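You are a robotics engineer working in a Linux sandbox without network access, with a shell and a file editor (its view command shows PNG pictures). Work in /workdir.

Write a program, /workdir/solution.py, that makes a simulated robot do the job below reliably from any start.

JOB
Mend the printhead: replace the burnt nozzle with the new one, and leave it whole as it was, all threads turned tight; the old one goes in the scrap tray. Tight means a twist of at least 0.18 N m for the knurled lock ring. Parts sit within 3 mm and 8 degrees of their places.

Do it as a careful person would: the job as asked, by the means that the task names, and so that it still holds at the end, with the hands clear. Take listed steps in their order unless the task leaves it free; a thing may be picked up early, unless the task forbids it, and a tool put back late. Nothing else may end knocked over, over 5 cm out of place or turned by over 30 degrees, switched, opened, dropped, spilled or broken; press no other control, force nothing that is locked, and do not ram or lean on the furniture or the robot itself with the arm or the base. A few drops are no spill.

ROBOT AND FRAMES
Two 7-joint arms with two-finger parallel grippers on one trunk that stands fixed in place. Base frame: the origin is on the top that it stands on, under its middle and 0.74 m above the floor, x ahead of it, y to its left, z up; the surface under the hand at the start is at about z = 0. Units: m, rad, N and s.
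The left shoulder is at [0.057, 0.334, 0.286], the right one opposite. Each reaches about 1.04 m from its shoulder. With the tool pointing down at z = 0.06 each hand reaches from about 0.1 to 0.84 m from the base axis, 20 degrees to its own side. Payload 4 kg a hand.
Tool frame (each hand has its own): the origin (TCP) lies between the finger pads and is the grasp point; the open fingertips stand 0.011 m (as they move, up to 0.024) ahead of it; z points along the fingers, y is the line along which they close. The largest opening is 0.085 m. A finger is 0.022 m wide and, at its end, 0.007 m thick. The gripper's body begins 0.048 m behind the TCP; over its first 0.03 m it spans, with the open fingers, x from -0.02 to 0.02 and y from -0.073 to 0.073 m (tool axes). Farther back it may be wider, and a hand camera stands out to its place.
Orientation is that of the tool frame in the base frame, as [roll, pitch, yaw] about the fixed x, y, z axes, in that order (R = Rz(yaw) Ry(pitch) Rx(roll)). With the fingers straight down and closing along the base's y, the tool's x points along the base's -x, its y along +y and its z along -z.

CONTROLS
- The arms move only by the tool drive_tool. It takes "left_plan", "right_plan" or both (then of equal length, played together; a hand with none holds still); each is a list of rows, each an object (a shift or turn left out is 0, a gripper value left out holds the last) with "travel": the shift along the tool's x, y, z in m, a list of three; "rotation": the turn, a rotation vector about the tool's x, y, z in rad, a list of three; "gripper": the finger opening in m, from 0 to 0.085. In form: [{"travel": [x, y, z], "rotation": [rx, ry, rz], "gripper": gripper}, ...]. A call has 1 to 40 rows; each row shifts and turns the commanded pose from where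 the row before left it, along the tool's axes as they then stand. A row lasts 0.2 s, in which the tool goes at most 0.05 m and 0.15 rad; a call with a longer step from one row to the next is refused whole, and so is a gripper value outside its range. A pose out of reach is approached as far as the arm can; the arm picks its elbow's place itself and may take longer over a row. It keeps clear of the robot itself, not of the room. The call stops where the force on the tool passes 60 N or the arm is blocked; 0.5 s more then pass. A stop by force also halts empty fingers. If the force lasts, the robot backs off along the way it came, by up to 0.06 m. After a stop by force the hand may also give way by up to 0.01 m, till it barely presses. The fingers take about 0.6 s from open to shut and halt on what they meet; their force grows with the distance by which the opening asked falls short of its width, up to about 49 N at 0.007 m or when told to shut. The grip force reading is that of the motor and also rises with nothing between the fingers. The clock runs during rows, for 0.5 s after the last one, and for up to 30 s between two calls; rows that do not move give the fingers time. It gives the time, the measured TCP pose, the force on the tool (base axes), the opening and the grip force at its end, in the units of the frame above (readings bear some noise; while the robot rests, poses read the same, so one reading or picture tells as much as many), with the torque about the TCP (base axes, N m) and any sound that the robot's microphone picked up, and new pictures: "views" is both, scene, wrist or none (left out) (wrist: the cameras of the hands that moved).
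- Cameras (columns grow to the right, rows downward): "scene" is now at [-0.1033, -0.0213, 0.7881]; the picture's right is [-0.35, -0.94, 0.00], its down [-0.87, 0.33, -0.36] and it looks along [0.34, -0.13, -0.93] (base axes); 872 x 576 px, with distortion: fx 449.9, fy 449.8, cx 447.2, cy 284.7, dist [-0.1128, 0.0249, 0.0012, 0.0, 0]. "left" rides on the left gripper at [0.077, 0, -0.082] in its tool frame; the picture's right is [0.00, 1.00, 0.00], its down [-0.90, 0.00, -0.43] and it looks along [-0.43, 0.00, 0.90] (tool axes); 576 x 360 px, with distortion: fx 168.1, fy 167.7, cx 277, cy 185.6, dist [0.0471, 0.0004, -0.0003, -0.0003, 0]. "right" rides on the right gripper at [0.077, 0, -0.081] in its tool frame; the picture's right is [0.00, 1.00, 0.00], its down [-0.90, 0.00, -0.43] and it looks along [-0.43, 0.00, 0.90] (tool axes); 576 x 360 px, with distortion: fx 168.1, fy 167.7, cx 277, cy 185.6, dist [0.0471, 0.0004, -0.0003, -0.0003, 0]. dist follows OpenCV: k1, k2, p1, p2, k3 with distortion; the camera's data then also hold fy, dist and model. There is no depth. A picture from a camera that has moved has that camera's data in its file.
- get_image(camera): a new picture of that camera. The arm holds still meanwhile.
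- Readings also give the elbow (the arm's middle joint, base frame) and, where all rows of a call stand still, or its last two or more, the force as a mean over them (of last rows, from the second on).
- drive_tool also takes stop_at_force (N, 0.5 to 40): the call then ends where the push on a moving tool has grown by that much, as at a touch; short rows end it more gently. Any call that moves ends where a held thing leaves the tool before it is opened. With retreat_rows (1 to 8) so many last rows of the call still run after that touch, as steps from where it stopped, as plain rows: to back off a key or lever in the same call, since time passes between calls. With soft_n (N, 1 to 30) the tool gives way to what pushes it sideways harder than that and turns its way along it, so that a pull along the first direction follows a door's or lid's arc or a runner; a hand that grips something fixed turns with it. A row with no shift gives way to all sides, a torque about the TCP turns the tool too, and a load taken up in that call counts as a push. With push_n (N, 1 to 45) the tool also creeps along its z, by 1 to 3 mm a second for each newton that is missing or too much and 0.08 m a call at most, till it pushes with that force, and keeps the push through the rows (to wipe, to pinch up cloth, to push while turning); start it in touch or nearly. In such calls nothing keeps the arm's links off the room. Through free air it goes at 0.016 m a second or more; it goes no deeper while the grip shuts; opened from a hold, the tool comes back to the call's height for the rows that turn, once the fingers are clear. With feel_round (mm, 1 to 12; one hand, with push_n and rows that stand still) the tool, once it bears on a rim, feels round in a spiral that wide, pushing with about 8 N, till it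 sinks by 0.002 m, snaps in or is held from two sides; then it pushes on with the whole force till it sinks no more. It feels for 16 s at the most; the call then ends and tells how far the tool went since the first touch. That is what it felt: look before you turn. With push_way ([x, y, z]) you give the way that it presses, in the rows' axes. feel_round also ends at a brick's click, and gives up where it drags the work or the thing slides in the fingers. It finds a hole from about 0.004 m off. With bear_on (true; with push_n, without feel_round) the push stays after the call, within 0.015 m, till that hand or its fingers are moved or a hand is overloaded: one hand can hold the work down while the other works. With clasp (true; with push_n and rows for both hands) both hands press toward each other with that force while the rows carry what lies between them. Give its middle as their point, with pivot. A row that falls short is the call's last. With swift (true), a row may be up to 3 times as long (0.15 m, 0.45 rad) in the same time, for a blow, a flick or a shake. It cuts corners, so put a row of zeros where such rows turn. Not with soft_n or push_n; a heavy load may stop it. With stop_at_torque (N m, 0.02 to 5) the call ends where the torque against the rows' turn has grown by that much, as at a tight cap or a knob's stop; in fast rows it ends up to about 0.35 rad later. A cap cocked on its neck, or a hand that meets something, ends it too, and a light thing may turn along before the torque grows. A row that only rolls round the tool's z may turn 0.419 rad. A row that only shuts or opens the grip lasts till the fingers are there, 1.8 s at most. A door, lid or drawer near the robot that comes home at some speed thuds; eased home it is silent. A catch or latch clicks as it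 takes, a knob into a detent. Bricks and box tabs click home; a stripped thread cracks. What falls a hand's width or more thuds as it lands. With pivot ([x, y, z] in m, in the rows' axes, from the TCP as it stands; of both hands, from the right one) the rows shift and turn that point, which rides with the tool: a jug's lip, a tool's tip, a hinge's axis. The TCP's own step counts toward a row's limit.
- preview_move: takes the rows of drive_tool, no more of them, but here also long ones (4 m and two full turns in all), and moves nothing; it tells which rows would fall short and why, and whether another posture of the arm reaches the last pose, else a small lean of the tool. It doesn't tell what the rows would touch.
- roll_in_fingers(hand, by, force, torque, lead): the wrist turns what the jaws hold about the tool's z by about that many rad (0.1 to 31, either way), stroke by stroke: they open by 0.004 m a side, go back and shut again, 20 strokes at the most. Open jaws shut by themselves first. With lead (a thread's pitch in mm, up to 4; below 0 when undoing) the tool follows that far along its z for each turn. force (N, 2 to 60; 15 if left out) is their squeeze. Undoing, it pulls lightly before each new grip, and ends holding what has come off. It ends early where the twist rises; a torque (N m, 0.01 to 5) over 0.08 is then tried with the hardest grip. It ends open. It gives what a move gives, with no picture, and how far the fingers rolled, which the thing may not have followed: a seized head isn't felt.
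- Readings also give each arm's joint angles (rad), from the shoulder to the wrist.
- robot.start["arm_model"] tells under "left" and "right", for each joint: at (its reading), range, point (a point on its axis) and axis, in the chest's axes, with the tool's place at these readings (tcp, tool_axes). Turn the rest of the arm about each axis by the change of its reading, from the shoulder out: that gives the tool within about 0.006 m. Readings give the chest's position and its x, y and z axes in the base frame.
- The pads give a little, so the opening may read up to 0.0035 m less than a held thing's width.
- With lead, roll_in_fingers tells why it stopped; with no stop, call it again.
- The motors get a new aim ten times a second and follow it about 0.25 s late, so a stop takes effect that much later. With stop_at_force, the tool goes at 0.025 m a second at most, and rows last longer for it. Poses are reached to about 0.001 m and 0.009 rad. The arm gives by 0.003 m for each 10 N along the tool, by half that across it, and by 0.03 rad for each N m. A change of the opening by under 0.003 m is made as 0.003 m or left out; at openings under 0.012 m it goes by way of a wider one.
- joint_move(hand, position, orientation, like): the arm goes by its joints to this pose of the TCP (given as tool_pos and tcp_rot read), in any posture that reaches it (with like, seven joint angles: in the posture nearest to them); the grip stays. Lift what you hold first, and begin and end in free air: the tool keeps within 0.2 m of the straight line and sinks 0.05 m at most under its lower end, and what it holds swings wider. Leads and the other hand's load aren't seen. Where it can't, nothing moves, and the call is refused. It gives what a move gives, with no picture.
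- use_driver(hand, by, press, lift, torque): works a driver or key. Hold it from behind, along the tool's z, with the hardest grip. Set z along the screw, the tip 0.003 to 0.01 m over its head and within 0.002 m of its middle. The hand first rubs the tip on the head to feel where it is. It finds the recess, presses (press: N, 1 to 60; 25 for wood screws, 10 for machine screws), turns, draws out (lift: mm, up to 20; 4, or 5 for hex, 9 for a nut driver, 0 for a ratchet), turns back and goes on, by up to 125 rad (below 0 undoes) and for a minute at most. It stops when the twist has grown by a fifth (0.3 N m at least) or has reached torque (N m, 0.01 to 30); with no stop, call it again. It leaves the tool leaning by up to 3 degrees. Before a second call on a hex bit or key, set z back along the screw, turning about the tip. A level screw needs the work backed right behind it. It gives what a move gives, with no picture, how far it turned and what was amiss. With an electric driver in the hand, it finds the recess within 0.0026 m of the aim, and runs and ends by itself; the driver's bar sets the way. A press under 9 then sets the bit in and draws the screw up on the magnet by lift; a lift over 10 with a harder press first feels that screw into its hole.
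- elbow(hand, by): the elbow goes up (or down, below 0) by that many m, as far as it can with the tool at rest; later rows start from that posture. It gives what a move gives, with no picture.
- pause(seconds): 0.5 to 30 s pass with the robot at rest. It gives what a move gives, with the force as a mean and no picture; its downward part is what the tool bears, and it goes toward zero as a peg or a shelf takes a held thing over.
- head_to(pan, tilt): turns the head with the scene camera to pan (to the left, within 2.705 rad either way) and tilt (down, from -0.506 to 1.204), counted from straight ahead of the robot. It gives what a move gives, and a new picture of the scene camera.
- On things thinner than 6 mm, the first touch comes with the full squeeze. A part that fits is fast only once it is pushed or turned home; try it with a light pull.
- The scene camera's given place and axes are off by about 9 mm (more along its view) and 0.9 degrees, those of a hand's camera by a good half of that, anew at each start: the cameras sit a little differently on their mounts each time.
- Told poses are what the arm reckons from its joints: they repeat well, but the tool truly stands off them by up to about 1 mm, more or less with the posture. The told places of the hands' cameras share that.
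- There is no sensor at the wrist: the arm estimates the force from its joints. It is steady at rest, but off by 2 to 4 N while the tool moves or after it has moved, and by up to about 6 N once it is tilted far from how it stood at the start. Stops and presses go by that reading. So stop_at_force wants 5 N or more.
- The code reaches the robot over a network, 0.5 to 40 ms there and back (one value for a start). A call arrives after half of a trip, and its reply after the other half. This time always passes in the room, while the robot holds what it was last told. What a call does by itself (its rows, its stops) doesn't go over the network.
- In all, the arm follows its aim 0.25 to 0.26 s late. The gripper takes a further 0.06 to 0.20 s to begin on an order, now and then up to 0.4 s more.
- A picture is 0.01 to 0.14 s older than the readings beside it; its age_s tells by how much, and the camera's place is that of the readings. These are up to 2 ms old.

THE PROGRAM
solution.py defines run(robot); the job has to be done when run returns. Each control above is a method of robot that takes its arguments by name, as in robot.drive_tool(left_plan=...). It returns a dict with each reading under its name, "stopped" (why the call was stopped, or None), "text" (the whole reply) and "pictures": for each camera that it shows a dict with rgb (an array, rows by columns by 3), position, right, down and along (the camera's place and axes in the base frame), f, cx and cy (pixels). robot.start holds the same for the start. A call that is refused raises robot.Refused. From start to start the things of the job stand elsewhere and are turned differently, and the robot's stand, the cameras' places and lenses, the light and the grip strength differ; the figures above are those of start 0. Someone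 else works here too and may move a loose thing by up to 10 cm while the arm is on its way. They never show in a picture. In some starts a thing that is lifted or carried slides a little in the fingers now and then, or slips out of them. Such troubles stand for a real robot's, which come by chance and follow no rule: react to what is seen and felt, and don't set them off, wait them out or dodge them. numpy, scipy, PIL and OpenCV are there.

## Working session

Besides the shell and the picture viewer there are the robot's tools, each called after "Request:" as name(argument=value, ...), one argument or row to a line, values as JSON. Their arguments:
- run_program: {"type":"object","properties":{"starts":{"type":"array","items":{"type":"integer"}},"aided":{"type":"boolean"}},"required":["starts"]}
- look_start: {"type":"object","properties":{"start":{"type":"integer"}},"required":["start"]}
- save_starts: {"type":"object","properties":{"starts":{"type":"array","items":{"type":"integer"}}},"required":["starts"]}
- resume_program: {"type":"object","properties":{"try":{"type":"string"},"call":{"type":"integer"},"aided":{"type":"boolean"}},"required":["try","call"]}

Start 0 reads:
time: 0.0
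left_tool_pos: [0.4721, 0.2691, 0.3368]
left_tcp_rot: [-3.142, 0.0, 3.141]
left_contact_force: [-0.3, -0.2, 0.0]
left_ft_torque: [0.02, -0.01, -0.03]
left_grip_width: 0.0851
left_grasp_force: 0.0
left_joint angles: [-0.625, 0.524, -1.276, 1.44, 0.499, 1.539, 2.515]
left_elbow: [0.221, 0.4581, 0.6529]
right_tool_pos: [0.3611, -0.1046, 0.3894]
right_tcp_rot: [3.141, 0.002, 3.142]
right_contact_force: [0.0, 0.0, 0.1]
right_ft_torque: [0.0, 0.01, 0.01]
right_grip_width: 0.0851
right_grasp_force: 0.1
right_joint angles: [0.312, 0.168, -0.403, 1.424, 0.066, 1.56, 2.431]
right_elbow: [0.1261, -0.3149, 0.7009]
chest position: [0.0, -0.0001, 0.2861]
chest axes: [[1.0, 0.0, 0.0], [0.0, 1.0, 0.0], [0.0, 0.0, 1.0]]
head pan, tilt: [-0.36, 1.201]
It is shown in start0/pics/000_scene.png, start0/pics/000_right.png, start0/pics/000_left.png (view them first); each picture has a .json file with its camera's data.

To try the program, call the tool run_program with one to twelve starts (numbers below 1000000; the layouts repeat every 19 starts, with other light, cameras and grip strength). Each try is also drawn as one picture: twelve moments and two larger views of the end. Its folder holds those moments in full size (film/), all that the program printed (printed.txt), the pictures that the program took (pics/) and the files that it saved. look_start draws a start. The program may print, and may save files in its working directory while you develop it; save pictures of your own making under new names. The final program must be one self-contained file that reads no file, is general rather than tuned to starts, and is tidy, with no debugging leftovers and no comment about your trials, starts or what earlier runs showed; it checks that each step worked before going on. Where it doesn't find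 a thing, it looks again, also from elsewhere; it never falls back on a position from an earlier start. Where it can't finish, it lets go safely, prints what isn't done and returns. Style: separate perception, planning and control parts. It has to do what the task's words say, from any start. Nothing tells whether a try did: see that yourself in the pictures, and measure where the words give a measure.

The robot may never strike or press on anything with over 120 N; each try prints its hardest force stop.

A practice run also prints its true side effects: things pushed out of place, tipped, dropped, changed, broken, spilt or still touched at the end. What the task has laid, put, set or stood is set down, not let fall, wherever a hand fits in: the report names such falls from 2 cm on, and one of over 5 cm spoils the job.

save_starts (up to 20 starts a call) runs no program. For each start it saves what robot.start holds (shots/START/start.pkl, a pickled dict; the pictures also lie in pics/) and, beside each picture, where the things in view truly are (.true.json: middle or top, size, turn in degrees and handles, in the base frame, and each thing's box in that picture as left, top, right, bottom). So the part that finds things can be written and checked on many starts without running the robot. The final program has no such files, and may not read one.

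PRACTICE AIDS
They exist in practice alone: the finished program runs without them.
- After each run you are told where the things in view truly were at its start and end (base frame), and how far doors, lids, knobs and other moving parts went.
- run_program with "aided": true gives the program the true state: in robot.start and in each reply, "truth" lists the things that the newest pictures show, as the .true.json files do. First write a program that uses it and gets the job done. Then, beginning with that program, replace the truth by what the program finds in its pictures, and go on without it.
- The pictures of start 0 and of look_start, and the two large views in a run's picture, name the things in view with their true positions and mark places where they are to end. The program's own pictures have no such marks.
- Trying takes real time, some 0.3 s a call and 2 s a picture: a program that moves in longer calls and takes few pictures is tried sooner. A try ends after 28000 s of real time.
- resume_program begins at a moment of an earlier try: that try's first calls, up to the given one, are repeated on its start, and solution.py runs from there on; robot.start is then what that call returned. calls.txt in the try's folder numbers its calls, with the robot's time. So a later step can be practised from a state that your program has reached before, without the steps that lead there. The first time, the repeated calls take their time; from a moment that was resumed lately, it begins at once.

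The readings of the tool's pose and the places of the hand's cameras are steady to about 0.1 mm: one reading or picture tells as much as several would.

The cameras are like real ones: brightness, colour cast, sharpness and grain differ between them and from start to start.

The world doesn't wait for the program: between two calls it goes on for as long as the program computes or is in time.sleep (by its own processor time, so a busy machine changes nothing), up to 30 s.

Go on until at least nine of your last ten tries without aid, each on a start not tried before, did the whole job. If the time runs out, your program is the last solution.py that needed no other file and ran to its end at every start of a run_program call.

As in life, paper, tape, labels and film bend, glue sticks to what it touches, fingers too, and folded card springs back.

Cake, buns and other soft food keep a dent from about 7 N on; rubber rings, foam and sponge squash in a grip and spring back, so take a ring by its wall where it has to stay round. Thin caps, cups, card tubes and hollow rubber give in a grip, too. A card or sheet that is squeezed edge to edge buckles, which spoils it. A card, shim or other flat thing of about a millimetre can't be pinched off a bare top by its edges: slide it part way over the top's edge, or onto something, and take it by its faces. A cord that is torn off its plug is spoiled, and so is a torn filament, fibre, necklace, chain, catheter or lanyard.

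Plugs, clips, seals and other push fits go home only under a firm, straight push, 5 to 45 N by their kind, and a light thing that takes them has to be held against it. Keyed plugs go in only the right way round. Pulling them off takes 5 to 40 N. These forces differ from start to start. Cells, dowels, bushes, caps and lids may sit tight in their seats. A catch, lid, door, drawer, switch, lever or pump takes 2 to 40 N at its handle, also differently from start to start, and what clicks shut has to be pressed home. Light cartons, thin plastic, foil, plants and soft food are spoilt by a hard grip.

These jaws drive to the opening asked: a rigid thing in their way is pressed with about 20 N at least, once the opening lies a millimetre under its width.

```bash
cd /workdir; ls -laR . | head -50; cat start0/pics/*.json; nproc; free -g; python3 -c "import cv2, scipy, numpy; print(cv2.__version__, scipy.__version__, numpy.__version__)"
```

```text
.:
total 16
drwxr-xr-x  4 agent agent 4096 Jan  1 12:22 .
drwxr-xr-x 22 root  root  4096 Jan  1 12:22 ..
drwxr-xr-x  2 agent agent 4096 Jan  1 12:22 pics
drwxr-xr-x  3 agent agent 4096 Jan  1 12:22 start0

./pics:
total 8
drwxr-xr-x 2 agent agent 4096 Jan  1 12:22 .
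drwxr-xr-x 4 agent agent 4096 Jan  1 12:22 ..

./start0:
total 12
drwxr-xr-x 3 agent agent 4096 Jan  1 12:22 .
drwxr-xr-x 4 agent agent 4096 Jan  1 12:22 ..
drwxr-xr-x 2 agent agent 4096 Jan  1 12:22 pics

./start0/pics:
total 1260
drwxr-xr-x 2 agent agent   4096 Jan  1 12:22 .
drwxr-xr-x 3 agent agent   4096 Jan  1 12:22 ..
-rw-r--r-- 1 agent agent    273 Jan  1  1970 000_left.json
-rw-r--r-- 1 agent agent 273365 Jan  1  1970 000_left.png
-rw-r--r-- 1 agent agent    273 Jan  1  1970 000_right.json
-rw-r--r-- 1 agent agent 277153 Jan  1  1970 000_right.png
-rw-r--r-- 1 agent agent    275 Jan  1  1970 000_scene.json
-rw-r--r-- 1 agent agent 715684 Jan  1  1970 000_scene.png
{"position": [0.3947, 0.2703, 0.42], "right": [-0.0001, 1.0, 0.0002], "down": [0.9026, -0.0001, 0.4304], "along": [0.4304, 0.0002, -0.9026], "f": 168.1, "cx": 277.0, "cy": 185.6, "fy": 167.7, "dist": [0.0471, 0.0004, -0.0003, -0.0003, 0], "model": "radial", "age_s": 0.049}{"position": [0.2845, -0.1041, 0.4705], "right": [-0.001, 1.0, -0.0001], "down": [0.9016, 0.001, 0.4326], "along": [0.4326, 0.0003, -0.9016], "f": 168.1, "cx": 277.0, "cy": 185.6, "fy": 167.7, "dist": [0.0471, 0.0004, -0.0003, -0.0003, 0], "model": "radial", "age_s": 0.03}{"position": [-0.1033, -0.0213, 0.7881], "right": [-0.3514, -0.9362, 0.0], "down": [-0.8726, 0.3275, -0.3624], "along": [0.3393, -0.1273, -0.932], "f": 449.9, "cx": 447.2, "cy": 284.7, "fy": 449.8, "dist": [-0.1128, 0.0249, 0.0012, 0.0, 0], "model": "radial", "age_s": 0.024}2
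               total        used        free      shared  buff/cache   available
Mem:               3           0           3           0           0           3
Swap:              0           0           0
4.12.0 1.16.1 2.3.5
```

View /workdir/start0/pics/000_scene.png

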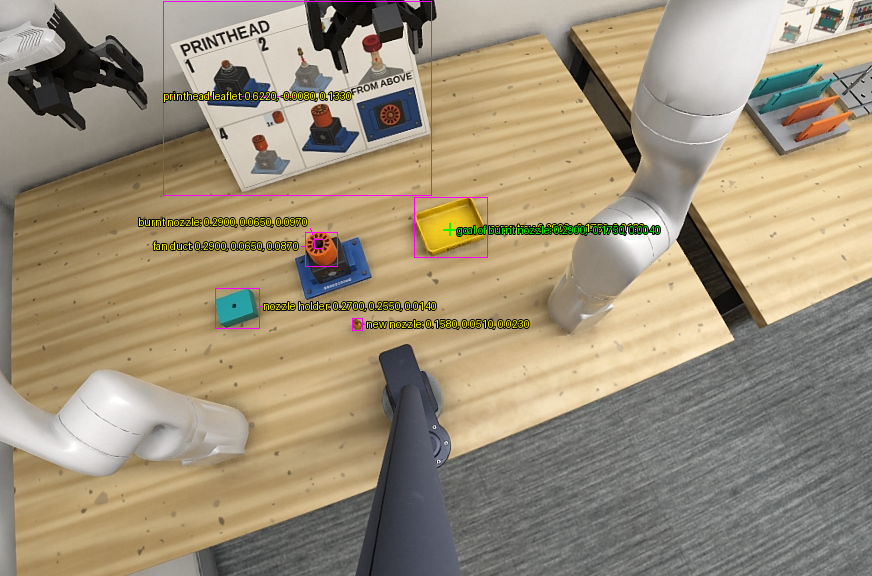

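View /workdir/start0/pics/000_right.png

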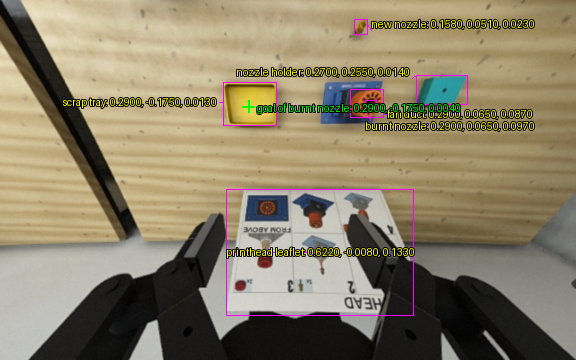

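View /workdir/start0/pics/000_left.png

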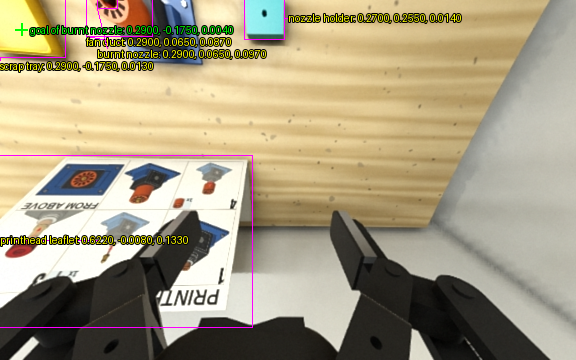

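Request:
save_starts(
  starts=[0,1,2,3,4,5,6,7,8,9,10,11,12,13,14,15,16,17,18],
)

```text
shots/0: start.pkl, pics/000_scene.true.json, pics/000_right.true.json, pics/000_left.true.json
shots/1: start.pkl, pics/000_scene.true.json, pics/000_right.true.json, pics/000_left.true.json
shots/2: start.pkl, pics/000_scene.true.json, pics/000_right.true.json, pics/000_left.true.json
shots/3: start.pkl, pics/000_scene.true.json, pics/000_right.true.json, pics/000_left.true.json
shots/4: start.pkl, pics/000_scene.true.json, pics/000_right.true.json, pics/000_left.true.json
shots/5: start.pkl, pics/000_scene.true.json, pics/000_right.true.json, pics/000_left.true.json
shots/6: start.pkl, pics/000_scene.true.json, pics/000_right.true.json, pics/000_left.true.json
shots/7: start.pkl, pics/000_scene.true.json, pics/000_right.true.json, pics/000_left.true.json
shots/8: start.pkl, pics/000_scene.true.json, pics/000_right.true.json, pics/000_left.true.json
shots/9: start.pkl, pics/000_scene.true.json, pics/000_right.true.json, pics/000_left.true.json
shots/10: start.pkl, pics/000_scene.true.json, pics/000_right.true.json, pics/000_left.true.json
shots/11: start.pkl, pics/000_scene.true.json, pics/000_right.true.json, pics/000_left.true.json
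shots/12: start.pkl, pics/000_scene.true.json, pics/000_right.true.json, pics/000_left.true.json
shots/13: start.pkl, pics/000_scene.true.json, pics/000_right.true.json, pics/000_left.true.json
shots/14: start.pkl, pics/000_scene.true.json, pics/000_right.true.json, pics/000_left.true.json
shots/15: start.pkl, pics/000_scene.true.json, pics/000_right.true.json, pics/000_left.true.json
shots/16: start.pkl, pics/000_scene.true.json, pics/000_right.true.json, pics/000_left.true.json
shots/17: start.pkl, pics/000_scene.true.json, pics/000_right.true.json, pics/000_left.true.json
shots/18: start.pkl, pics/000_scene.true.json, pics/000_right.true.json, pics/000_left.true.json
```

```bash
cd /workdir; python3 -c "
from PIL import Image
im=Image.open('start0/pics/000_scene.png')
im.crop((160,0,440,200)).resize((1400,1000),Image.LANCZOS).save('pics/a.png')
im.crop((200,190,500,340)).resize((1500,750),Image.LANCZOS).save('pics/b.png')
"
```

```text
(no output)
```

View /workdir/pics/a.png

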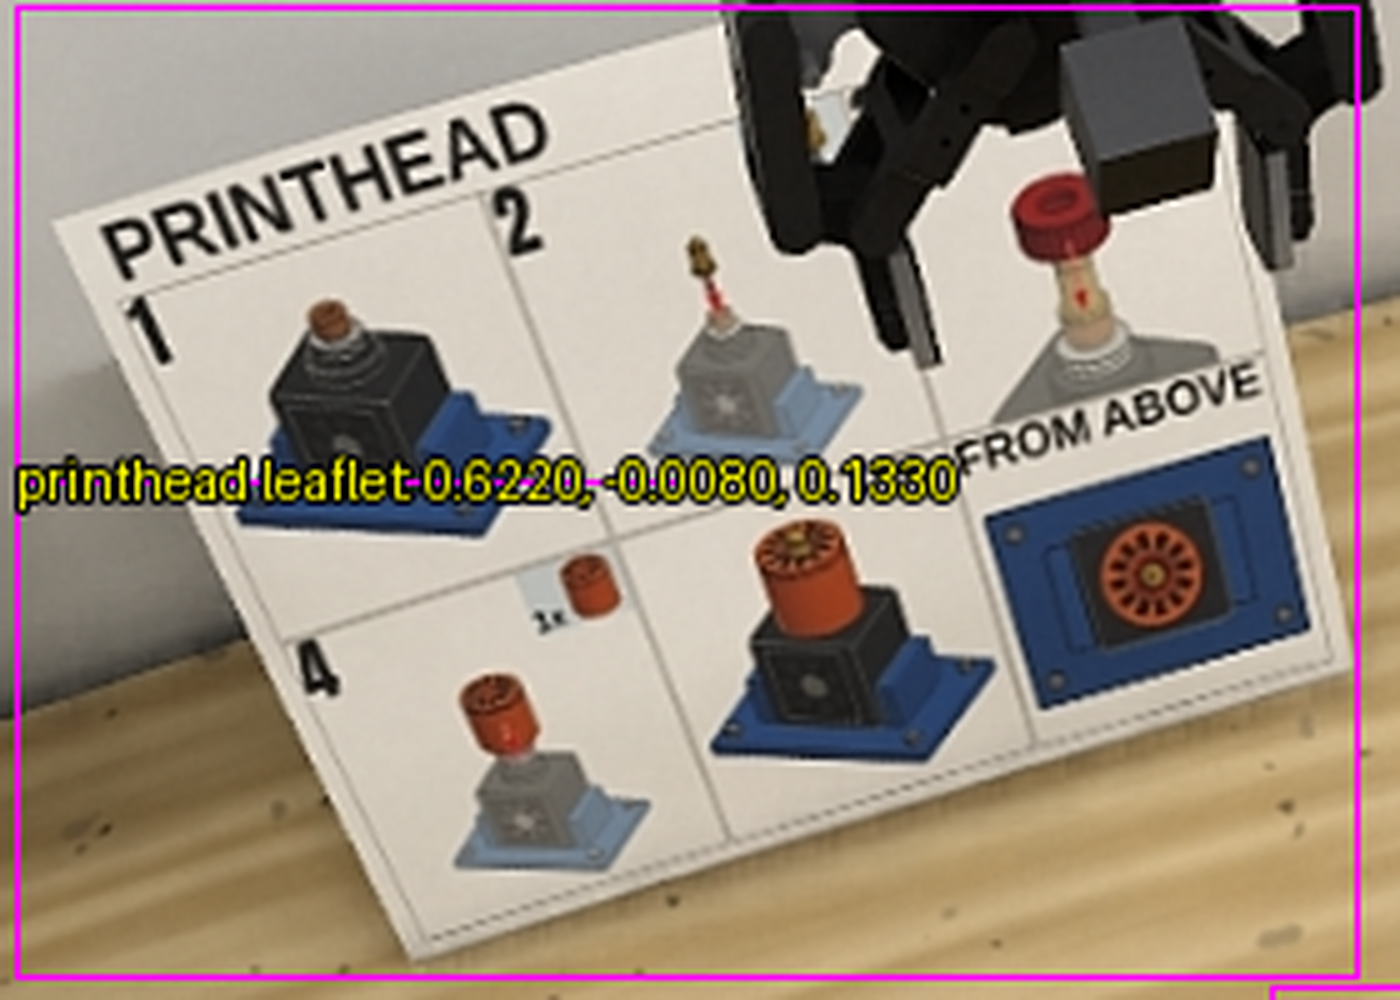

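```bash
cd /workdir; cat shots/0/pics/000_scene.true.json; echo; python3 -c "
import pickle
d=pickle.load(open('shots/0/start.pkl','rb'))
for k,v in d.items():
    if k=='pictures':
        for c,p in v.items(): print(c,{a:(b if a!='rgb' else b.shape) for a,b in p.items()})
    else: print(k,repr(v))
"; ls shots/0/pics
```

```text
{"time_s": 0.0, "things": [{"name": "new nozzle", "centre": [0.158, 0.051, 0.023], "size": [0.017, 0.017, 0.045], "yaw": -156.0, "tilt": 0, "foot_top_z": [0.0, 0.045], "box": [352, 318, 362, 330]}, {"name": "fan duct", "centre": [0.29, 0.065, 0.087], "size": [0.046, 0.046, 0.042], "yaw": -90.0, "tilt": 0, "foot_top_z": [0.066, 0.108], "box": [305, 232, 337, 266]}, {"name": "burnt nozzle", "centre": [0.29, 0.065, 0.097], "size": [0.017, 0.017, 0.045], "yaw": -90.0, "tilt": 0, "foot_top_z": [0.074, 0.119], "box": [314, 239, 323, 248]}, {"name": "scrap tray", "top": [0.29, -0.175, 0.004], "size": [0.114, 0.084], "yaw": -90.0}, {"name": "nozzle holder", "centre": [0.27, 0.255, 0.014], "size": [0.064, 0.05, 0.028], "yaw": -90.0, "tilt": 0, "foot_top_z": [0.0, 0.028], "box": [215, 288, 259, 328]}, {"name": "scrap tray", "centre": [0.29, -0.175, 0.013], "size": [0.12, 0.09, 0.025], "yaw": -90.0, "tilt": 0, "foot_top_z": [0.0, 0.025], "box": [414, 197, 487, 257]}, {"name": "printhead leaflet", "centre": [0.622, -0.008, 0.133], "size": [0.42, 0.193, 0.265], "yaw": -90.0, "tilt": 0, "foot_top_z": [0.0, 0.265], "box": [163, 1, 431, 195]}]}
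stopped None
text 'time: 0.0\nleft_tool_pos: [0.4721, 0.2691, 0.3368]\nleft_tcp_rot: [-3.142, 0.0, 3.141]\nleft_contact_force: [-0.3, -0.2, 0.0]\nleft_ft_torque: [0.02, -0.01, -0.03]\nleft_grip_width: 0.0851\nleft_grasp_force: 0.0\nleft_joint angles: [-0.625, 0.524, -1.276, 1.44, 0.499, 1.539, 2.515]\nleft_elbow: [0.221, 0.4581, 0.6529]\nright_tool_pos: [0.3611, -0.1046, 0.3894]\nright_tcp_rot: [3.141, 0.002, 3.142]\nright_contact_force: [0.0, 0.0, 0.1]\nright_ft_torque: [0.0, 0.01, 0.01]\nright_grip_width: 0.0851\nright_grasp_force: 0.1\nright_joint angles: [0.312, 0.168, -0.403, 1.424, 0.066, 1.56, 2.431]\nright_elbow: [0.1261, -0.3149, 0.7009]\nchest position: [0.0, -0.0001, 0.2861]\nchest axes: [[1.0, 0.0, 0.0], [0.0, 1.0, 0.0], [0.0, 0.0, 1.0]]\nhead pan, tilt: [-0.36, 1.201]'
time 0.0
left_tool_pos [0.4721, 0.2691, 0.3368]
left_tcp_rot [-3.142, 0.0, 3.141]
left_contact_force [-0.3, -0.2, 0.0]
left_ft_torque [0.02, -0.01, -0.03]
left_grip_width 0.0851
left_grasp_force 0.0
left_joint angles [-0.625, 0.524, -1.276, 1.44, 0.499, 1.539, 2.515]
left_elbow [0.221, 0.4581, 0.6529]
right_tool_pos [0.3611, -0.1046, 0.3894]
right_tcp_rot [3.141, 0.002, 3.142]
right_contact_force [0.0, 0.0, 0.1]
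right_ft_torque [0.0, 0.01, 0.01]
right_grip_width 0.0851
right_grasp_force 0.1
right_joint angles [0.312, 0.168, -0.403, 1.424, 0.066, 1.56, 2.431]
right_elbow [0.1261, -0.3149, 0.7009]
chest position [0.0, -0.0001, 0.2861]
chest axes [[1.0, 0.0, 0.0], [0.0, 1.0, 0.0], [0.0, 0.0, 1.0]]
head pan, tilt [-0.36, 1.201]
scene {'position': array([-0.1033, -0.0213,  0.7881]), 'right': array([-0.3514, -0.9362,  0.    ]), 'down': array([-0.8726,  0.3275, -0.3624]), 'along': array([ 0.3393, -0.1273, -0.932 ]), 'f': 449.9, 'cx': 447.2, 'cy': 284.7, 'fy': 449.8, 'dist': array([-0.1128,  0.0249,  0.0012,  0.    ,  0.    ]), 'model': 'radial', 'age_s': 0.024, 'rgb': (576, 872, 3)}
right {'position': array([ 0.2845, -0.1041,  0.4705]), 'right': array([-1.e-03,  1.e+00, -1.e-04]), 'down': array([0.9016, 0.001 , 0.4326]), 'along': array([ 4.326e-01,  3.000e-04, -9.016e-01]), 'f': 168.1, 'cx': 277.0, 'cy': 185.6, 'fy': 167.7, 'dist': array([ 0.0471,  0.0004, -0.0003, -0.0003,  0.    ]), 'model': 'radial', 'age_s': 0.03, 'rgb': (360, 576, 3)}
left {'position': array([0.3947, 0.2703, 0.42  ]), 'right': array([-1.e-04,  1.e+00,  2.e-04]), 'down': array([ 9.026e-01, -1.000e-04,  4.304e-01]), 'along': array([ 4.304e-01,  2.000e-04, -9.026e-01]), 'f': 168.1, 'cx': 277.0, 'cy': 185.6, 'fy': 167.7, 'dist': array([ 0.0471,  0.0004, -0.0003, -0.0003,  0.    ]), 'model': 'radial', 'age_s': 0.049, 'rgb': (360, 576, 3)}
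arm_model {'left': {'at': [-0.62448, 0.5243, -1.27601, 1.44007, 0.49986, 1.53938, 2.51589], 'range': [[-3.05433, 3.05433], [-2.19911, 2.19911], [-3.05433, 3.05433], [0.03491, 2.53073], [-3.05433, 3.05433], [-2.04204, 2.04204], [-3.05433, 3.05433]], 'point': [[0.06, 0.33, -0.1283], [0.0569, 0.3344, 0.0], [0.1386, 0.4011, 0.1822], [0.2208, 0.4581, 0.3673], [0.3864, 0.3314, 0.3638], [0.4721, 0.2692, 0.3605], [0.472, 0.2691, 0.1931]], 'axis': [[0.0, 0.0, -1.0], [-0.5847, 0.8113, 0.0], [0.4061, 0.2927, 0.8657], [0.5021, 0.7201, -0.4789], [0.81, -0.5857, -0.0314], [0.5859, 0.8104, 0.0002], [0.0001, 0.0001, -1.0]], 'slides': [False, False, False, False, False, False, False], 'tcp': [0.472, 0.2691, 0.051], 'tool_axes': [[-1.0, 0.0003, -0.0001], [0.0003, 1.0, 0.0001], [0.0001, 0.0001, -1.0]]}, 'right': {'at': [0.31259, 0.1679, -0.40247, 1.42419, 0.06702, 1.56067, 2.43177], 'range': [[-3.05433, 3.05433], [-2.19911, 2.19911], [-3.05433, 3.05433], [0.03491, 2.53073], [-3.05433, 3.05433], [-2.04204, 2.04204], [-3.05433, 3.05433]], 'point': [[0.06, -0.33, -0.1283], [0.0617, -0.3351, 0.0], [0.0971, -0.3304, 0.2075], [0.1264, -0.3147, 0.4153], [0.2802, -0.174, 0.414], [0.3604, -0.1048, 0.4132], [0.3607, -0.1046, 0.2457]], 'axis': [[0.0, 0.0, 1.0], [-0.3075, 0.9515, 0.0], [-0.159, -0.0514, -0.9859], [-0.6504, 0.7568, 0.0654], [-0.758, -0.6522, 0.0081], [-0.6522, 0.7581, -0.0015], [-0.0025, -0.0002, 1.0]], 'slides': [False, False, False, False, False, False, False], 'tcp': [0.3611, -0.1046, 0.1037], 'tool_axes': [[-1.0, -0.0007, -0.0025], [-0.0007, 1.0, 0.0002], [0.0025, 0.0002, -1.0]]}}
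000_left.json
000_left.png
000_left.true.json
000_right.json
000_right.png
000_right.true.json
000_scene.json
000_scene.png
000_scene.true.json
```

```bash
cd /workdir; python3 -c "
import json,pickle
for s in range(19):
    d=pickle.load(open(f'shots/{s}/start.pkl','rb'))
    print('---',s,d['left_tool_pos'],d['right_tool_pos'],d['head pan, tilt'],d['pictures']['scene']['position'],d['pictures']['scene']['f'],d['pictures']['left']['f'],d['chest position'])
    seen=set()
    for c in ['scene','left','right']:
      for t in json.load(open(f'shots/{s}/pics/000_{c}.true.json'))['things']:
        k=(t['name'],'top' in t)
        if k in seen or 'top' in t: continue
        seen.add(k)
        print('   ',t['name'],t.get('centre'),t['size'],t['yaw'],t.get('tilt'),t.get('foot_top_z'))
"
python3 -c "
from PIL import Image
import os
os.chdir('/workdir')
for g in range(0,19,4):
    M=Image.new('RGB',(872*2,576*2))
    for i in range(4):
        if g+i<19: M.paste(Image.open(f'shots/{g+i}/pics/000_scene.png'),((i%2)*872,(i//2)*576))
    M.save(f'pics/m{g}.png')
"
```

```text
--- 0 [0.4721, 0.2691, 0.3368] [0.3611, -0.1046, 0.3894] [-0.36, 1.201] [-0.1033 -0.0213  0.7881] 449.9 168.1 [0.0, -0.0001, 0.2861]
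    new nozzle [0.158, 0.051, 0.023] [0.017, 0.017, 0.045] -156.0 0 [0.0, 0.045]
    fan duct [0.29, 0.065, 0.087] [0.046, 0.046, 0.042] -90.0 0 [0.066, 0.108]
    burnt nozzle [0.29, 0.065, 0.097] [0.017, 0.017, 0.045] -90.0 0 [0.074, 0.119]
    nozzle holder [0.27, 0.255, 0.014] [0.064, 0.05, 0.028] -90.0 0 [0.0, 0.028]
    scrap tray [0.29, -0.175, 0.013] [0.12, 0.09, 0.025] -90.0 0 [0.0, 0.025]
    printhead leaflet [0.622, -0.008, 0.133] [0.42, 0.193, 0.265] -90.0 0 [0.0, 0.265]
--- 1 [0.4235, 0.3408, 0.3256] [0.3663, -0.0879, 0.3742] [0.042, 1.033] [-0.0859  0.0031  0.7993] 443.1 168.1 [-0.0001, -0.0002, 0.2858]
    new nozzle [0.18, 0.06, 0.023] [0.017, 0.017, 0.045] 156.0 0 [0.0, 0.045]
    fan duct [0.34, 0.115, 0.087] [0.046, 0.046, 0.042] -90.0 0 [0.066, 0.108]
    burnt nozzle [0.34, 0.115, 0.097] [0.017, 0.017, 0.045] -90.0 0 [0.074, 0.119]
    nozzle holder [0.32, 0.305, 0.014] [0.064, 0.05, 0.028] -90.0 0 [0.0, 0.028]
    scrap tray [0.34, -0.125, 0.013] [0.12, 0.09, 0.025] -90.0 0 [0.0, 0.025]
    printhead leaflet [0.653, 0.112, 0.133] [0.42, 0.193, 0.265] -88.0 0 [0.0, 0.265]
--- 2 [0.4539, 0.3741, 0.3107] [0.3727, -0.0497, 0.3474] [-0.016, 1.164] [-0.0964 -0.001   0.7903] 477.0 168.1 [-0.0, 0.0001, 0.2858]
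    new nozzle [0.141, 0.274, 0.029] [0.017, 0.017, 0.045] -74.0 10 [0.005, 0.054]
    knurled lock ring [0.29, 0.065, 0.094] [0.03, 0.03, 0.013] -90.0 0 [0.088, 0.101]
    fan duct [0.29, 0.065, 0.087] [0.046, 0.046, 0.042] -90.0 0 [0.066, 0.108]
    burnt nozzle [0.29, 0.065, 0.097] [0.017, 0.017, 0.045] -90.0 0 [0.074, 0.119]
    printhead leaflet [0.478, 0.139, 0.133] [0.42, 0.193, 0.265] -98.0 0 [0.0, 0.265]
    scrap tray [0.29, -0.175, 0.013] [0.12, 0.09, 0.025] -90.0 0 [0.0, 0.025]
    nozzle holder [0.165, 0.244, 0.014] [0.064, 0.05, 0.028] -108.0 0 [0.0, 0.028]
--- 3 [0.4429, 0.4159, 0.3675] [0.3735, -0.0421, 0.3772] [0.522, 1.03] [-0.0956  0.0371  0.7995] 482.3 168.1 [-0.0001, 0.0, 0.2857]
    new nozzle [0.124, 0.27, 0.023] [0.017, 0.017, 0.045] -169.0 0 [0.0, 0.045]
    fan duct [0.29, 0.115, 0.087] [0.046, 0.046, 0.042] -90.0 0 [0.066, 0.108]
    burnt nozzle [0.29, 0.115, 0.097] [0.017, 0.017, 0.045] -90.0 0 [0.074, 0.119]
    printhead leaflet [0.495, 0.192, 0.133] [0.42, 0.193, 0.265] -96.0 0 [0.0, 0.265]
    scrap tray [0.29, -0.125, 0.013] [0.12, 0.09, 0.025] -90.0 0 [0.0, 0.025]
    nozzle holder [0.27, 0.305, 0.014] [0.064, 0.05, 0.028] -90.0 0 [0.0, 0.028]
--- 4 [0.4357, 0.1458, 0.3439] [0.4921, -0.2303, 0.3203] [0.25, 1.201] [-0.1013  0.0149  0.7881] 471.3 168.1 [-0.0001, 0.0001, 0.2859]
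    new nozzle [0.281, -0.077, 0.023] [0.017, 0.017, 0.045] -176.0 0 [0.0, 0.045]
    knurled lock ring [0.24, 0.065, 0.094] [0.03, 0.03, 0.013] -90.0 0 [0.088, 0.101]
    fan duct [0.24, 0.065, 0.087] [0.046, 0.046, 0.042] -90.0 0 [0.066, 0.108]
    burnt nozzle [0.24, 0.065, 0.097] [0.017, 0.017, 0.045] -90.0 0 [0.074, 0.119]
    printhead leaflet [0.489, -0.027, 0.133] [0.42, 0.193, 0.265] -82.0 0 [0.0, 0.265]
    scrap tray [0.24, -0.175, 0.013] [0.12, 0.09, 0.025] -90.0 0 [0.0, 0.025]
    nozzle holder [0.22, 0.255, 0.014] [0.064, 0.05, 0.028] -90.0 0 [0.0, 0.028]
--- 5 [0.543, 0.0285, 0.3223] [0.4948, -0.4086, 0.312] [-0.14, 1.124] [-0.0937 -0.0093  0.7929] 461.3 168.1 [-0.0, 0.0001, 0.2858]
    new nozzle [0.115, 0.053, 0.023] [0.017, 0.017, 0.045] 105.0 0 [0.0, 0.045]
    fan duct [0.29, -0.085, 0.087] [0.046, 0.046, 0.042] -90.0 0 [0.066, 0.108]
    burnt nozzle [0.29, -0.085, 0.097] [0.017, 0.017, 0.045] -90.0 0 [0.074, 0.119]
    printhead leaflet [0.511, -0.163, 0.133] [0.42, 0.193, 0.265] -87.0 0 [0.0, 0.265]
    scrap tray [0.29, -0.325, 0.013] [0.12, 0.09, 0.025] -90.0 0 [0.0, 0.025]
    nozzle holder [0.27, 0.105, 0.014] [0.064, 0.05, 0.028] -90.0 0 [0.0, 0.028]
--- 6 [0.5386, 0.072, 0.3548] [0.379, -0.2613, 0.3542] [-0.194, 1.079] [-0.0908 -0.0136  0.796 ] 447.9 168.1 [-0.0, 0.0001, 0.2856]
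    new nozzle [0.249, 0.063, 0.023] [0.017, 0.017, 0.045] -51.0 0 [0.0, 0.045]
    fan duct [0.29, -0.035, 0.087] [0.046, 0.046, 0.042] -90.0 0 [0.066, 0.108]
    burnt nozzle [0.29, -0.035, 0.097] [0.017, 0.017, 0.045] -90.0 0 [0.074, 0.119]
    printhead leaflet [0.52, -0.037, 0.133] [0.42, 0.193, 0.265] -105.0 0 [0.0, 0.265]
    scrap tray [0.29, -0.275, 0.013] [0.12, 0.09, 0.025] -90.0 0 [0.0, 0.025]
    nozzle holder [0.27, 0.155, 0.014] [0.064, 0.05, 0.028] -90.0 0 [0.0, 0.028]
--- 7 [0.3311, 0.1784, 0.3737] [0.364, -0.0944, 0.367] [-0.073, 1.201] [-0.0997 -0.0045  0.7881] 481.1 168.1 [0.0001, 0.0, 0.2859]
    new nozzle [0.205, 0.293, 0.023] [0.017, 0.017, 0.045] -159.0 0 [0.0, 0.045]
    knurled lock ring [0.19, 0.015, 0.094] [0.03, 0.03, 0.013] -90.0 0 [0.088, 0.101]
    fan duct [0.19, 0.015, 0.087] [0.046, 0.046, 0.042] -90.0 0 [0.066, 0.108]
    burnt nozzle [0.19, 0.015, 0.097] [0.017, 0.017, 0.045] -90.0 0 [0.074, 0.119]
    printhead leaflet [0.448, -0.069, 0.133] [0.42, 0.193, 0.265] -90.0 0 [0.0, 0.265]
    nozzle holder [0.17, 0.205, 0.014] [0.064, 0.05, 0.028] -90.0 0 [0.0, 0.028]
    scrap tray [0.19, -0.225, 0.013] [0.12, 0.09, 0.025] -90.0 0 [0.0, 0.025]
--- 8 [0.5433, 0.0196, 0.3196] [0.454, -0.2985, 0.3026] [-0.585, 1.201] [-0.1096 -0.0334  0.788 ] 441.4 168.1 [-0.0, 0.0001, 0.2857]
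    new nozzle [0.124, -0.028, 0.023] [0.017, 0.017, 0.045] -147.0 0 [0.0, 0.045]
    knurled lock ring [0.29, -0.035, 0.094] [0.03, 0.03, 0.013] -90.0 0 [0.088, 0.101]
    fan duct [0.29, -0.035, 0.087] [0.046, 0.046, 0.042] -90.0 0 [0.066, 0.108]
    burnt nozzle [0.29, -0.035, 0.097] [0.017, 0.017, 0.045] -90.0 0 [0.074, 0.119]
    printhead leaflet [0.555, 0.033, 0.133] [0.42, 0.193, 0.265] -87.0 0 [0.0, 0.265]
    scrap tray [0.29, -0.275, 0.013] [0.12, 0.09, 0.025] -90.0 0 [0.0, 0.025]
    nozzle holder [0.27, 0.155, 0.014] [0.064, 0.05, 0.028] -90.0 0 [0.0, 0.028]
--- 9 [0.4145, 0.351, 0.3629] [0.3694, -0.0735, 0.3837] [-0.108, 1.131] [-0.094  -0.0072  0.7925] 517.2 168.1 [0.0, 0.0001, 0.2857]
    new nozzle [0.165, 0.196, 0.023] [0.017, 0.017, 0.045] 133.0 0 [0.0, 0.045]
    fan duct [0.34, 0.115, 0.087] [0.046, 0.046, 0.042] -90.0 0 [0.066, 0.108]
    burnt nozzle [0.34, 0.115, 0.097] [0.017, 0.017, 0.045] -90.0 0 [0.074, 0.119]
    nozzle holder [0.32, 0.305, 0.014] [0.064, 0.05, 0.028] -90.0 0 [0.0, 0.028]
    printhead leaflet [0.538, 0.143, 0.133] [0.42, 0.193, 0.265] -96.0 0 [0.0, 0.265]
    scrap tray [0.34, -0.125, 0.013] [0.12, 0.09, 0.025] -90.0 0 [0.0, 0.025]
--- 10 [0.4553, 0.0664, 0.3914] [0.3564, -0.2909, 0.3768] [-0.702, 1.176] [-0.1121 -0.0405  0.7896] 412.8 168.1 [-0.0, 0.0001, 0.2857]
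    new nozzle [0.275, -0.133, 0.023] [0.017, 0.017, 0.045] 106.0 0 [0.0, 0.045]
    knurled lock ring [0.34, -0.035, 0.094] [0.03, 0.03, 0.013] -90.0 0 [0.088, 0.101]
    fan duct [0.34, -0.035, 0.087] [0.046, 0.046, 0.042] -90.0 0 [0.066, 0.108]
    burnt nozzle [0.34, -0.035, 0.097] [0.017, 0.017, 0.045] -90.0 0 [0.074, 0.119]
    printhead leaflet [0.575, 0.076, 0.133] [0.42, 0.193, 0.265] -89.0 0 [0.0, 0.265]
    scrap tray [0.34, -0.275, 0.013] [0.12, 0.09, 0.025] -90.0 0 [0.0, 0.025]
    nozzle holder [0.32, 0.155, 0.014] [0.064, 0.05, 0.028] -90.0 0 [0.0, 0.028]
--- 11 [0.4586, -0.0292, 0.4004] [0.3567, -0.5278, 0.3651] [-0.12, 1.201] [-0.0998 -0.0073  0.788 ] 408.9 168.1 [0.0, 0.0002, 0.2859]
    new nozzle [0.075, 0.063, 0.023] [0.017, 0.017, 0.045] -150.0 0 [0.0, 0.045]
    fan duct [0.19, -0.085, 0.087] [0.046, 0.046, 0.042] -90.0 0 [0.066, 0.108]
    burnt nozzle [0.19, -0.085, 0.097] [0.017, 0.017, 0.045] -90.0 0 [0.074, 0.119]
    printhead leaflet [0.482, -0.082, 0.133] [0.42, 0.193, 0.265] -92.0 0 [0.0, 0.265]
    scrap tray [0.19, -0.325, 0.013] [0.12, 0.09, 0.025] -90.0 0 [0.0, 0.025]
--- 12 [0.3656, 0.2795, 0.398] [0.4565, -0.0534, 0.377] [-0.168, 1.201] [-0.1003 -0.0101  0.7881] 511.4 168.1 [-0.0, 0.0, 0.2858]
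    new nozzle [0.284, 0.236, 0.023] [0.017, 0.017, 0.045] 79.0 0 [0.0, 0.045]
    fan duct [0.34, 0.115, 0.087] [0.046, 0.046, 0.042] -90.0 0 [0.066, 0.108]
    burnt nozzle [0.34, 0.115, 0.097] [0.017, 0.017, 0.045] -90.0 0 [0.074, 0.119]
    printhead leaflet [0.565, 0.113, 0.133] [0.42, 0.193, 0.265] -89.0 0 [0.0, 0.265]
    nozzle holder [0.32, 0.305, 0.014] [0.064, 0.05, 0.028] -90.0 0 [0.0, 0.028]
    scrap tray [0.34, -0.125, 0.013] [0.12, 0.09, 0.025] -90.0 0 [0.0, 0.025]
--- 13 [0.4671, 0.2783, 0.3229] [0.3738, -0.0356, 0.3229] [0.368, 1.133] [-0.0979  0.0241  0.7916] 503.5 168.1 [0.0001, 0.0001, 0.2857]
    new nozzle [0.28, -0.005, 0.008] [0.017, 0.017, 0.045] 122.0 98 [-0.005, 0.022]
    knurled lock ring [0.29, 0.115, 0.094] [0.03, 0.03, 0.013] -90.0 0 [0.088, 0.101]
    fan duct [0.29, 0.115, 0.087] [0.046, 0.046, 0.042] -90.0 0 [0.066, 0.108]
    burnt nozzle [0.29, 0.115, 0.097] [0.017, 0.017, 0.045] -90.0 0 [0.074, 0.119]
    printhead leaflet [0.545, 0.154, 0.133] [0.42, 0.193, 0.265] -77.0 0 [0.0, 0.265]
    scrap tray [0.29, -0.125, 0.013] [0.12, 0.09, 0.025] -90.0 0 [0.0, 0.025]
    nozzle holder [0.27, 0.305, 0.014] [0.064, 0.05, 0.028] -90.0 0 [0.0, 0.028]
--- 14 [0.4186, 0.1904, 0.3723] [0.4273, -0.1698, 0.3454] [-0.216, 1.108] [-0.0934 -0.0146  0.794 ] 395.4 168.1 [-0.0001, 0.0, 0.2859]
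    new nozzle [0.212, 0.037, 0.023] [0.017, 0.017, 0.045] -73.0 0 [0.0, 0.045]
    fan duct [0.34, 0.015, 0.087] [0.046, 0.046, 0.042] -90.0 0 [0.066, 0.108]
    burnt nozzle [0.34, 0.015, 0.097] [0.017, 0.017, 0.045] -90.0 0 [0.074, 0.119]
    printhead leaflet [0.592, -0.051, 0.133] [0.42, 0.193, 0.265] -100.0 0 [0.0, 0.265]
    scrap tray [0.34, -0.225, 0.013] [0.12, 0.09, 0.025] -90.0 0 [0.0, 0.025]
    nozzle holder [0.32, 0.205, 0.014] [0.064, 0.05, 0.028] -90.0 0 [0.0, 0.028]
--- 15 [0.4596, -0.0007, 0.3753] [0.4109, -0.4494, 0.3195] [-0.435, 0.906] [-0.0847 -0.035   0.8093] 392.3 168.1 [0.0002, -0.0, 0.2858]
    new nozzle [0.339, -0.014, 0.023] [0.017, 0.017, 0.045] 85.0 0 [0.0, 0.045]
    knurled lock ring [0.24, -0.085, 0.094] [0.03, 0.03, 0.013] -90.0 0 [0.088, 0.101]
    fan duct [0.24, -0.085, 0.087] [0.046, 0.046, 0.042] -90.0 0 [0.066, 0.108]
    burnt nozzle [0.24, -0.085, 0.097] [0.017, 0.017, 0.045] -90.0 0 [0.074, 0.119]
    printhead leaflet [0.5, -0.206, 0.133] [0.42, 0.193, 0.265] -95.0 0 [0.0, 0.265]
    scrap tray [0.24, -0.325, 0.013] [0.12, 0.09, 0.025] -90.0 0 [0.0, 0.025]
    nozzle holder [0.22, 0.105, 0.014] [0.064, 0.05, 0.028] -90.0 0 [0.0, 0.028]
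--- 16 [0.3621, 0.1048, 0.3572] [0.38, -0.2602, 0.384] [-0.543, 1.084] [-0.0999 -0.0363  0.7957] 466.9 168.1 [-0.0001, 0.0, 0.2861]
    new nozzle [0.214, 0.116, 0.031] [0.017, 0.017, 0.045] 39.0 0 [0.008, 0.053]
    fan duct [0.34, -0.035, 0.087] [0.046, 0.046, 0.042] -90.0 0 [0.066, 0.108]
    burnt nozzle [0.34, -0.035, 0.097] [0.017, 0.017, 0.045] -90.0 0 [0.074, 0.119]
    nozzle holder [0.225, 0.082, 0.014] [0.064, 0.05, 0.028] -65.0 0 [0.0, 0.028]
    printhead leaflet [0.583, -0.037, 0.133] [0.42, 0.193, 0.265] -107.0 0 [0.0, 0.265]
    scrap tray [0.34, -0.275, 0.013] [0.12, 0.09, 0.025] -90.0 0 [0.0, 0.025]
--- 17 [0.4414, 0.317, 0.3598] [0.369, -0.0743, 0.3645] [-0.059, 1.107] [-0.0918 -0.004   0.7941] 507.8 168.1 [-0.0, -0.0, 0.2855]
    new nozzle [0.063, 0.104, 0.023] [0.017, 0.017, 0.045] 150.0 0 [0.0, 0.045]
    knurled lock ring [0.29, 0.115, 0.094] [0.03, 0.03, 0.013] -90.0 0 [0.088, 0.101]
    fan duct [0.29, 0.115, 0.087] [0.046, 0.046, 0.042] -90.0 0 [0.066, 0.108]
    burnt nozzle [0.29, 0.115, 0.097] [0.017, 0.017, 0.045] -90.0 0 [0.074, 0.119]
    printhead leaflet [0.53, 0.07, 0.133] [0.42, 0.193, 0.265] -70.0 0 [0.0, 0.265]
    scrap tray [0.29, -0.125, 0.013] [0.12, 0.09, 0.025] -90.0 0 [0.0, 0.025]
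    nozzle holder [0.27, 0.305, 0.014] [0.064, 0.05, 0.028] -90.0 0 [0.0, 0.028]
--- 18 [0.4736, 0.3952, 0.3477] [0.4535, -0.0762, 0.3281] [0.033, 1.15] [-0.0952  0.0022  0.7912] 437.9 168.1 [-0.0, 0.0, 0.2859]
    new nozzle [0.158, 0.343, 0.023] [0.017, 0.017, 0.045] 46.0 0 [0.0, 0.045]
    knurled lock ring [0.29, 0.065, 0.094] [0.03, 0.03, 0.013] -90.0 0 [0.088, 0.101]
    fan duct [0.29, 0.065, 0.087] [0.046, 0.046, 0.042] -90.0 0 [0.066, 0.108]
    burnt nozzle [0.29, 0.065, 0.097] [0.017, 0.017, 0.045] -90.0 0 [0.074, 0.119]
    printhead leaflet [0.486, 0.157, 0.133] [0.42, 0.193, 0.265] -99.0 0 [0.0, 0.265]
    scrap tray [0.29, -0.175, 0.013] [0.12, 0.09, 0.025] -90.0 0 [0.0, 0.025]
    nozzle holder [0.27, 0.255, 0.014] [0.064, 0.05, 0.028] -90.0 0 [0.0, 0.028]
```

View /workdir/pics/m0.png

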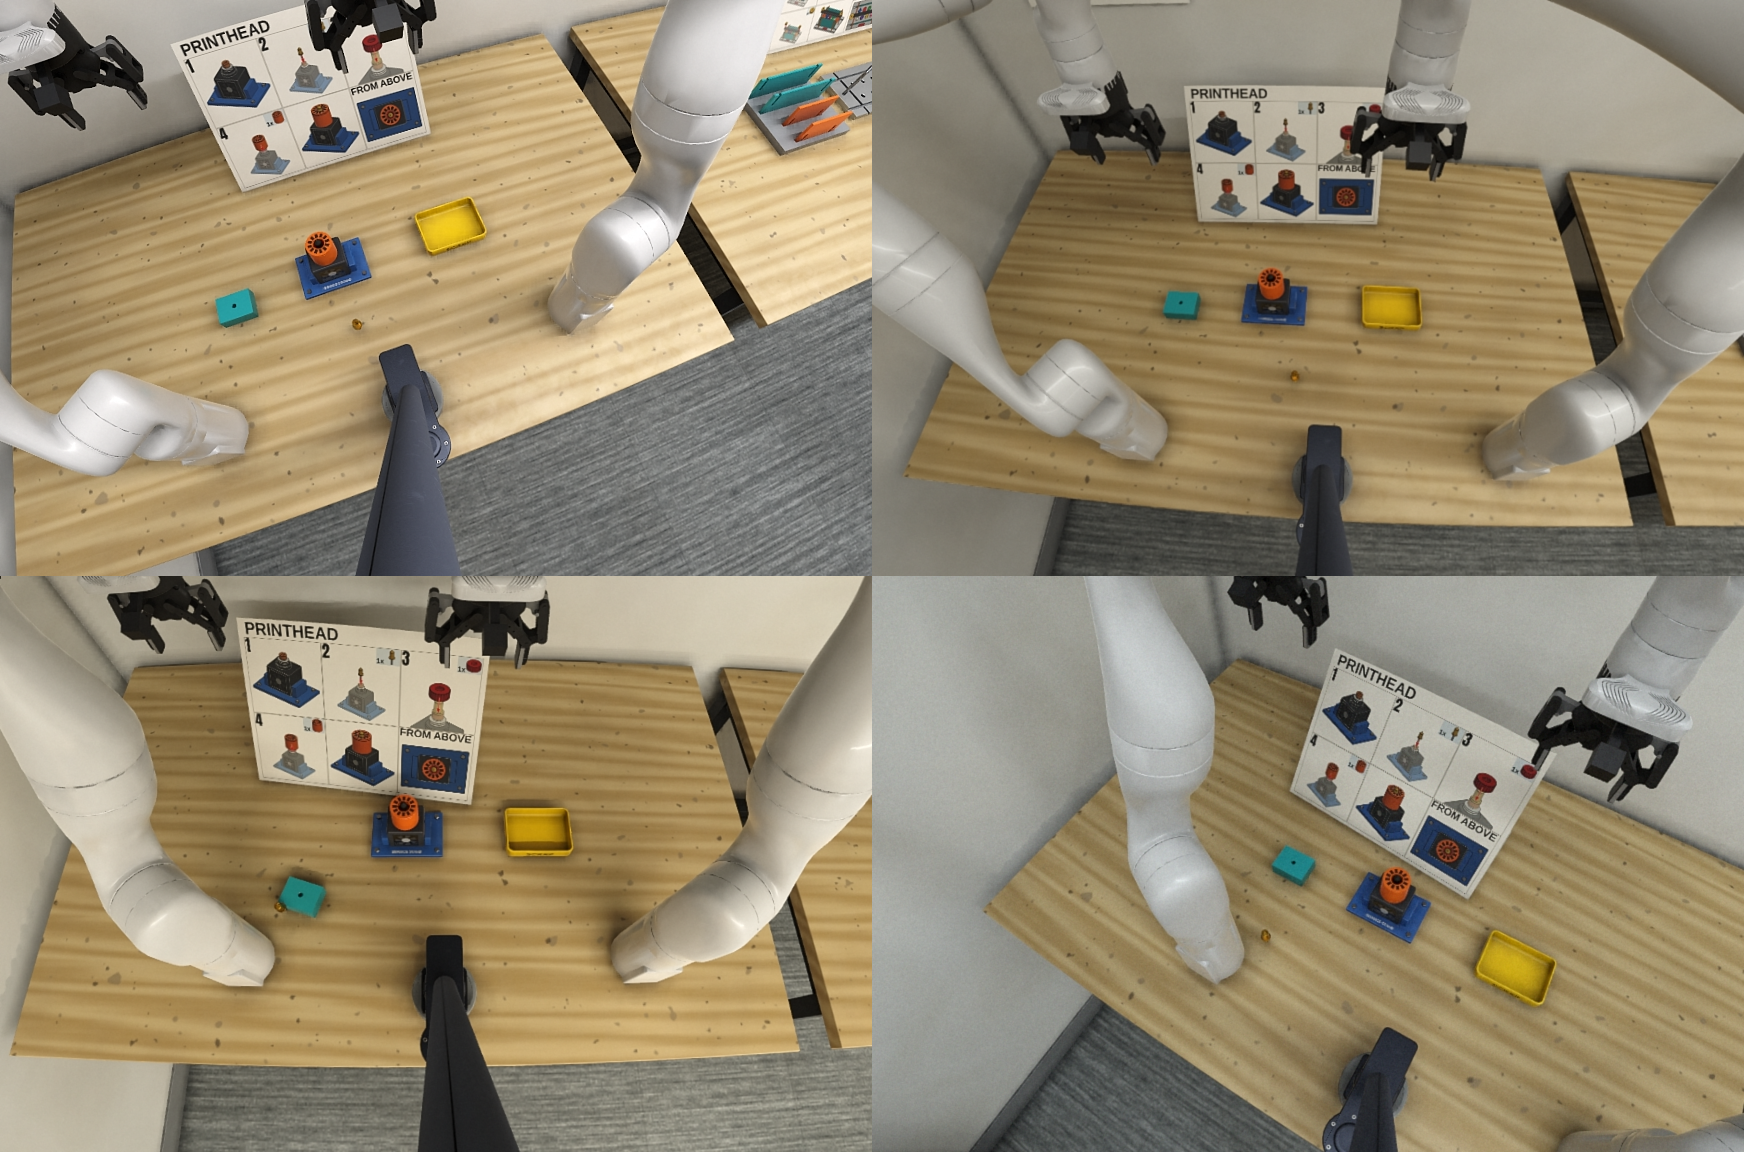

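```bash
cd /workdir; cat > lib_dev.py <<'E'
import json,pickle,numpy as np
from PIL import Image
def truth(s):
    out={}
    for c in ['scene','left','right']:
        for t in json.load(open(f'/workdir/shots/{s}/pics/000_{c}.true.json'))['things']:
            if 'top' in t: continue
            out.setdefault(t['name'],dict(t,cam=c))
    return out
E
python3 -c "
from lib_dev import *
M=Image.new('RGB',(5*320,4*320))
for s in range(19):
    t=truth(s)['new nozzle']; b=t['box']; cx=(b[0]+b[2])//2; cy=(b[1]+b[3])//2
    im=Image.open(f'shots/{s}/pics/000_{t[\"cam\"]}.png').crop((cx-32,cy-32,cx+32,cy+32)).resize((320,320),Image.BICUBIC)
    M.paste(im,((s%5)*320,(s//5)*320))
M.save('pics/a.png')
Image.open('shots/2/pics/000_scene.png').crop((230,30,500,290)).resize((1350,1300),Image.LANCZOS).save('pics/b.png')
"
```

```text
(no output)
```

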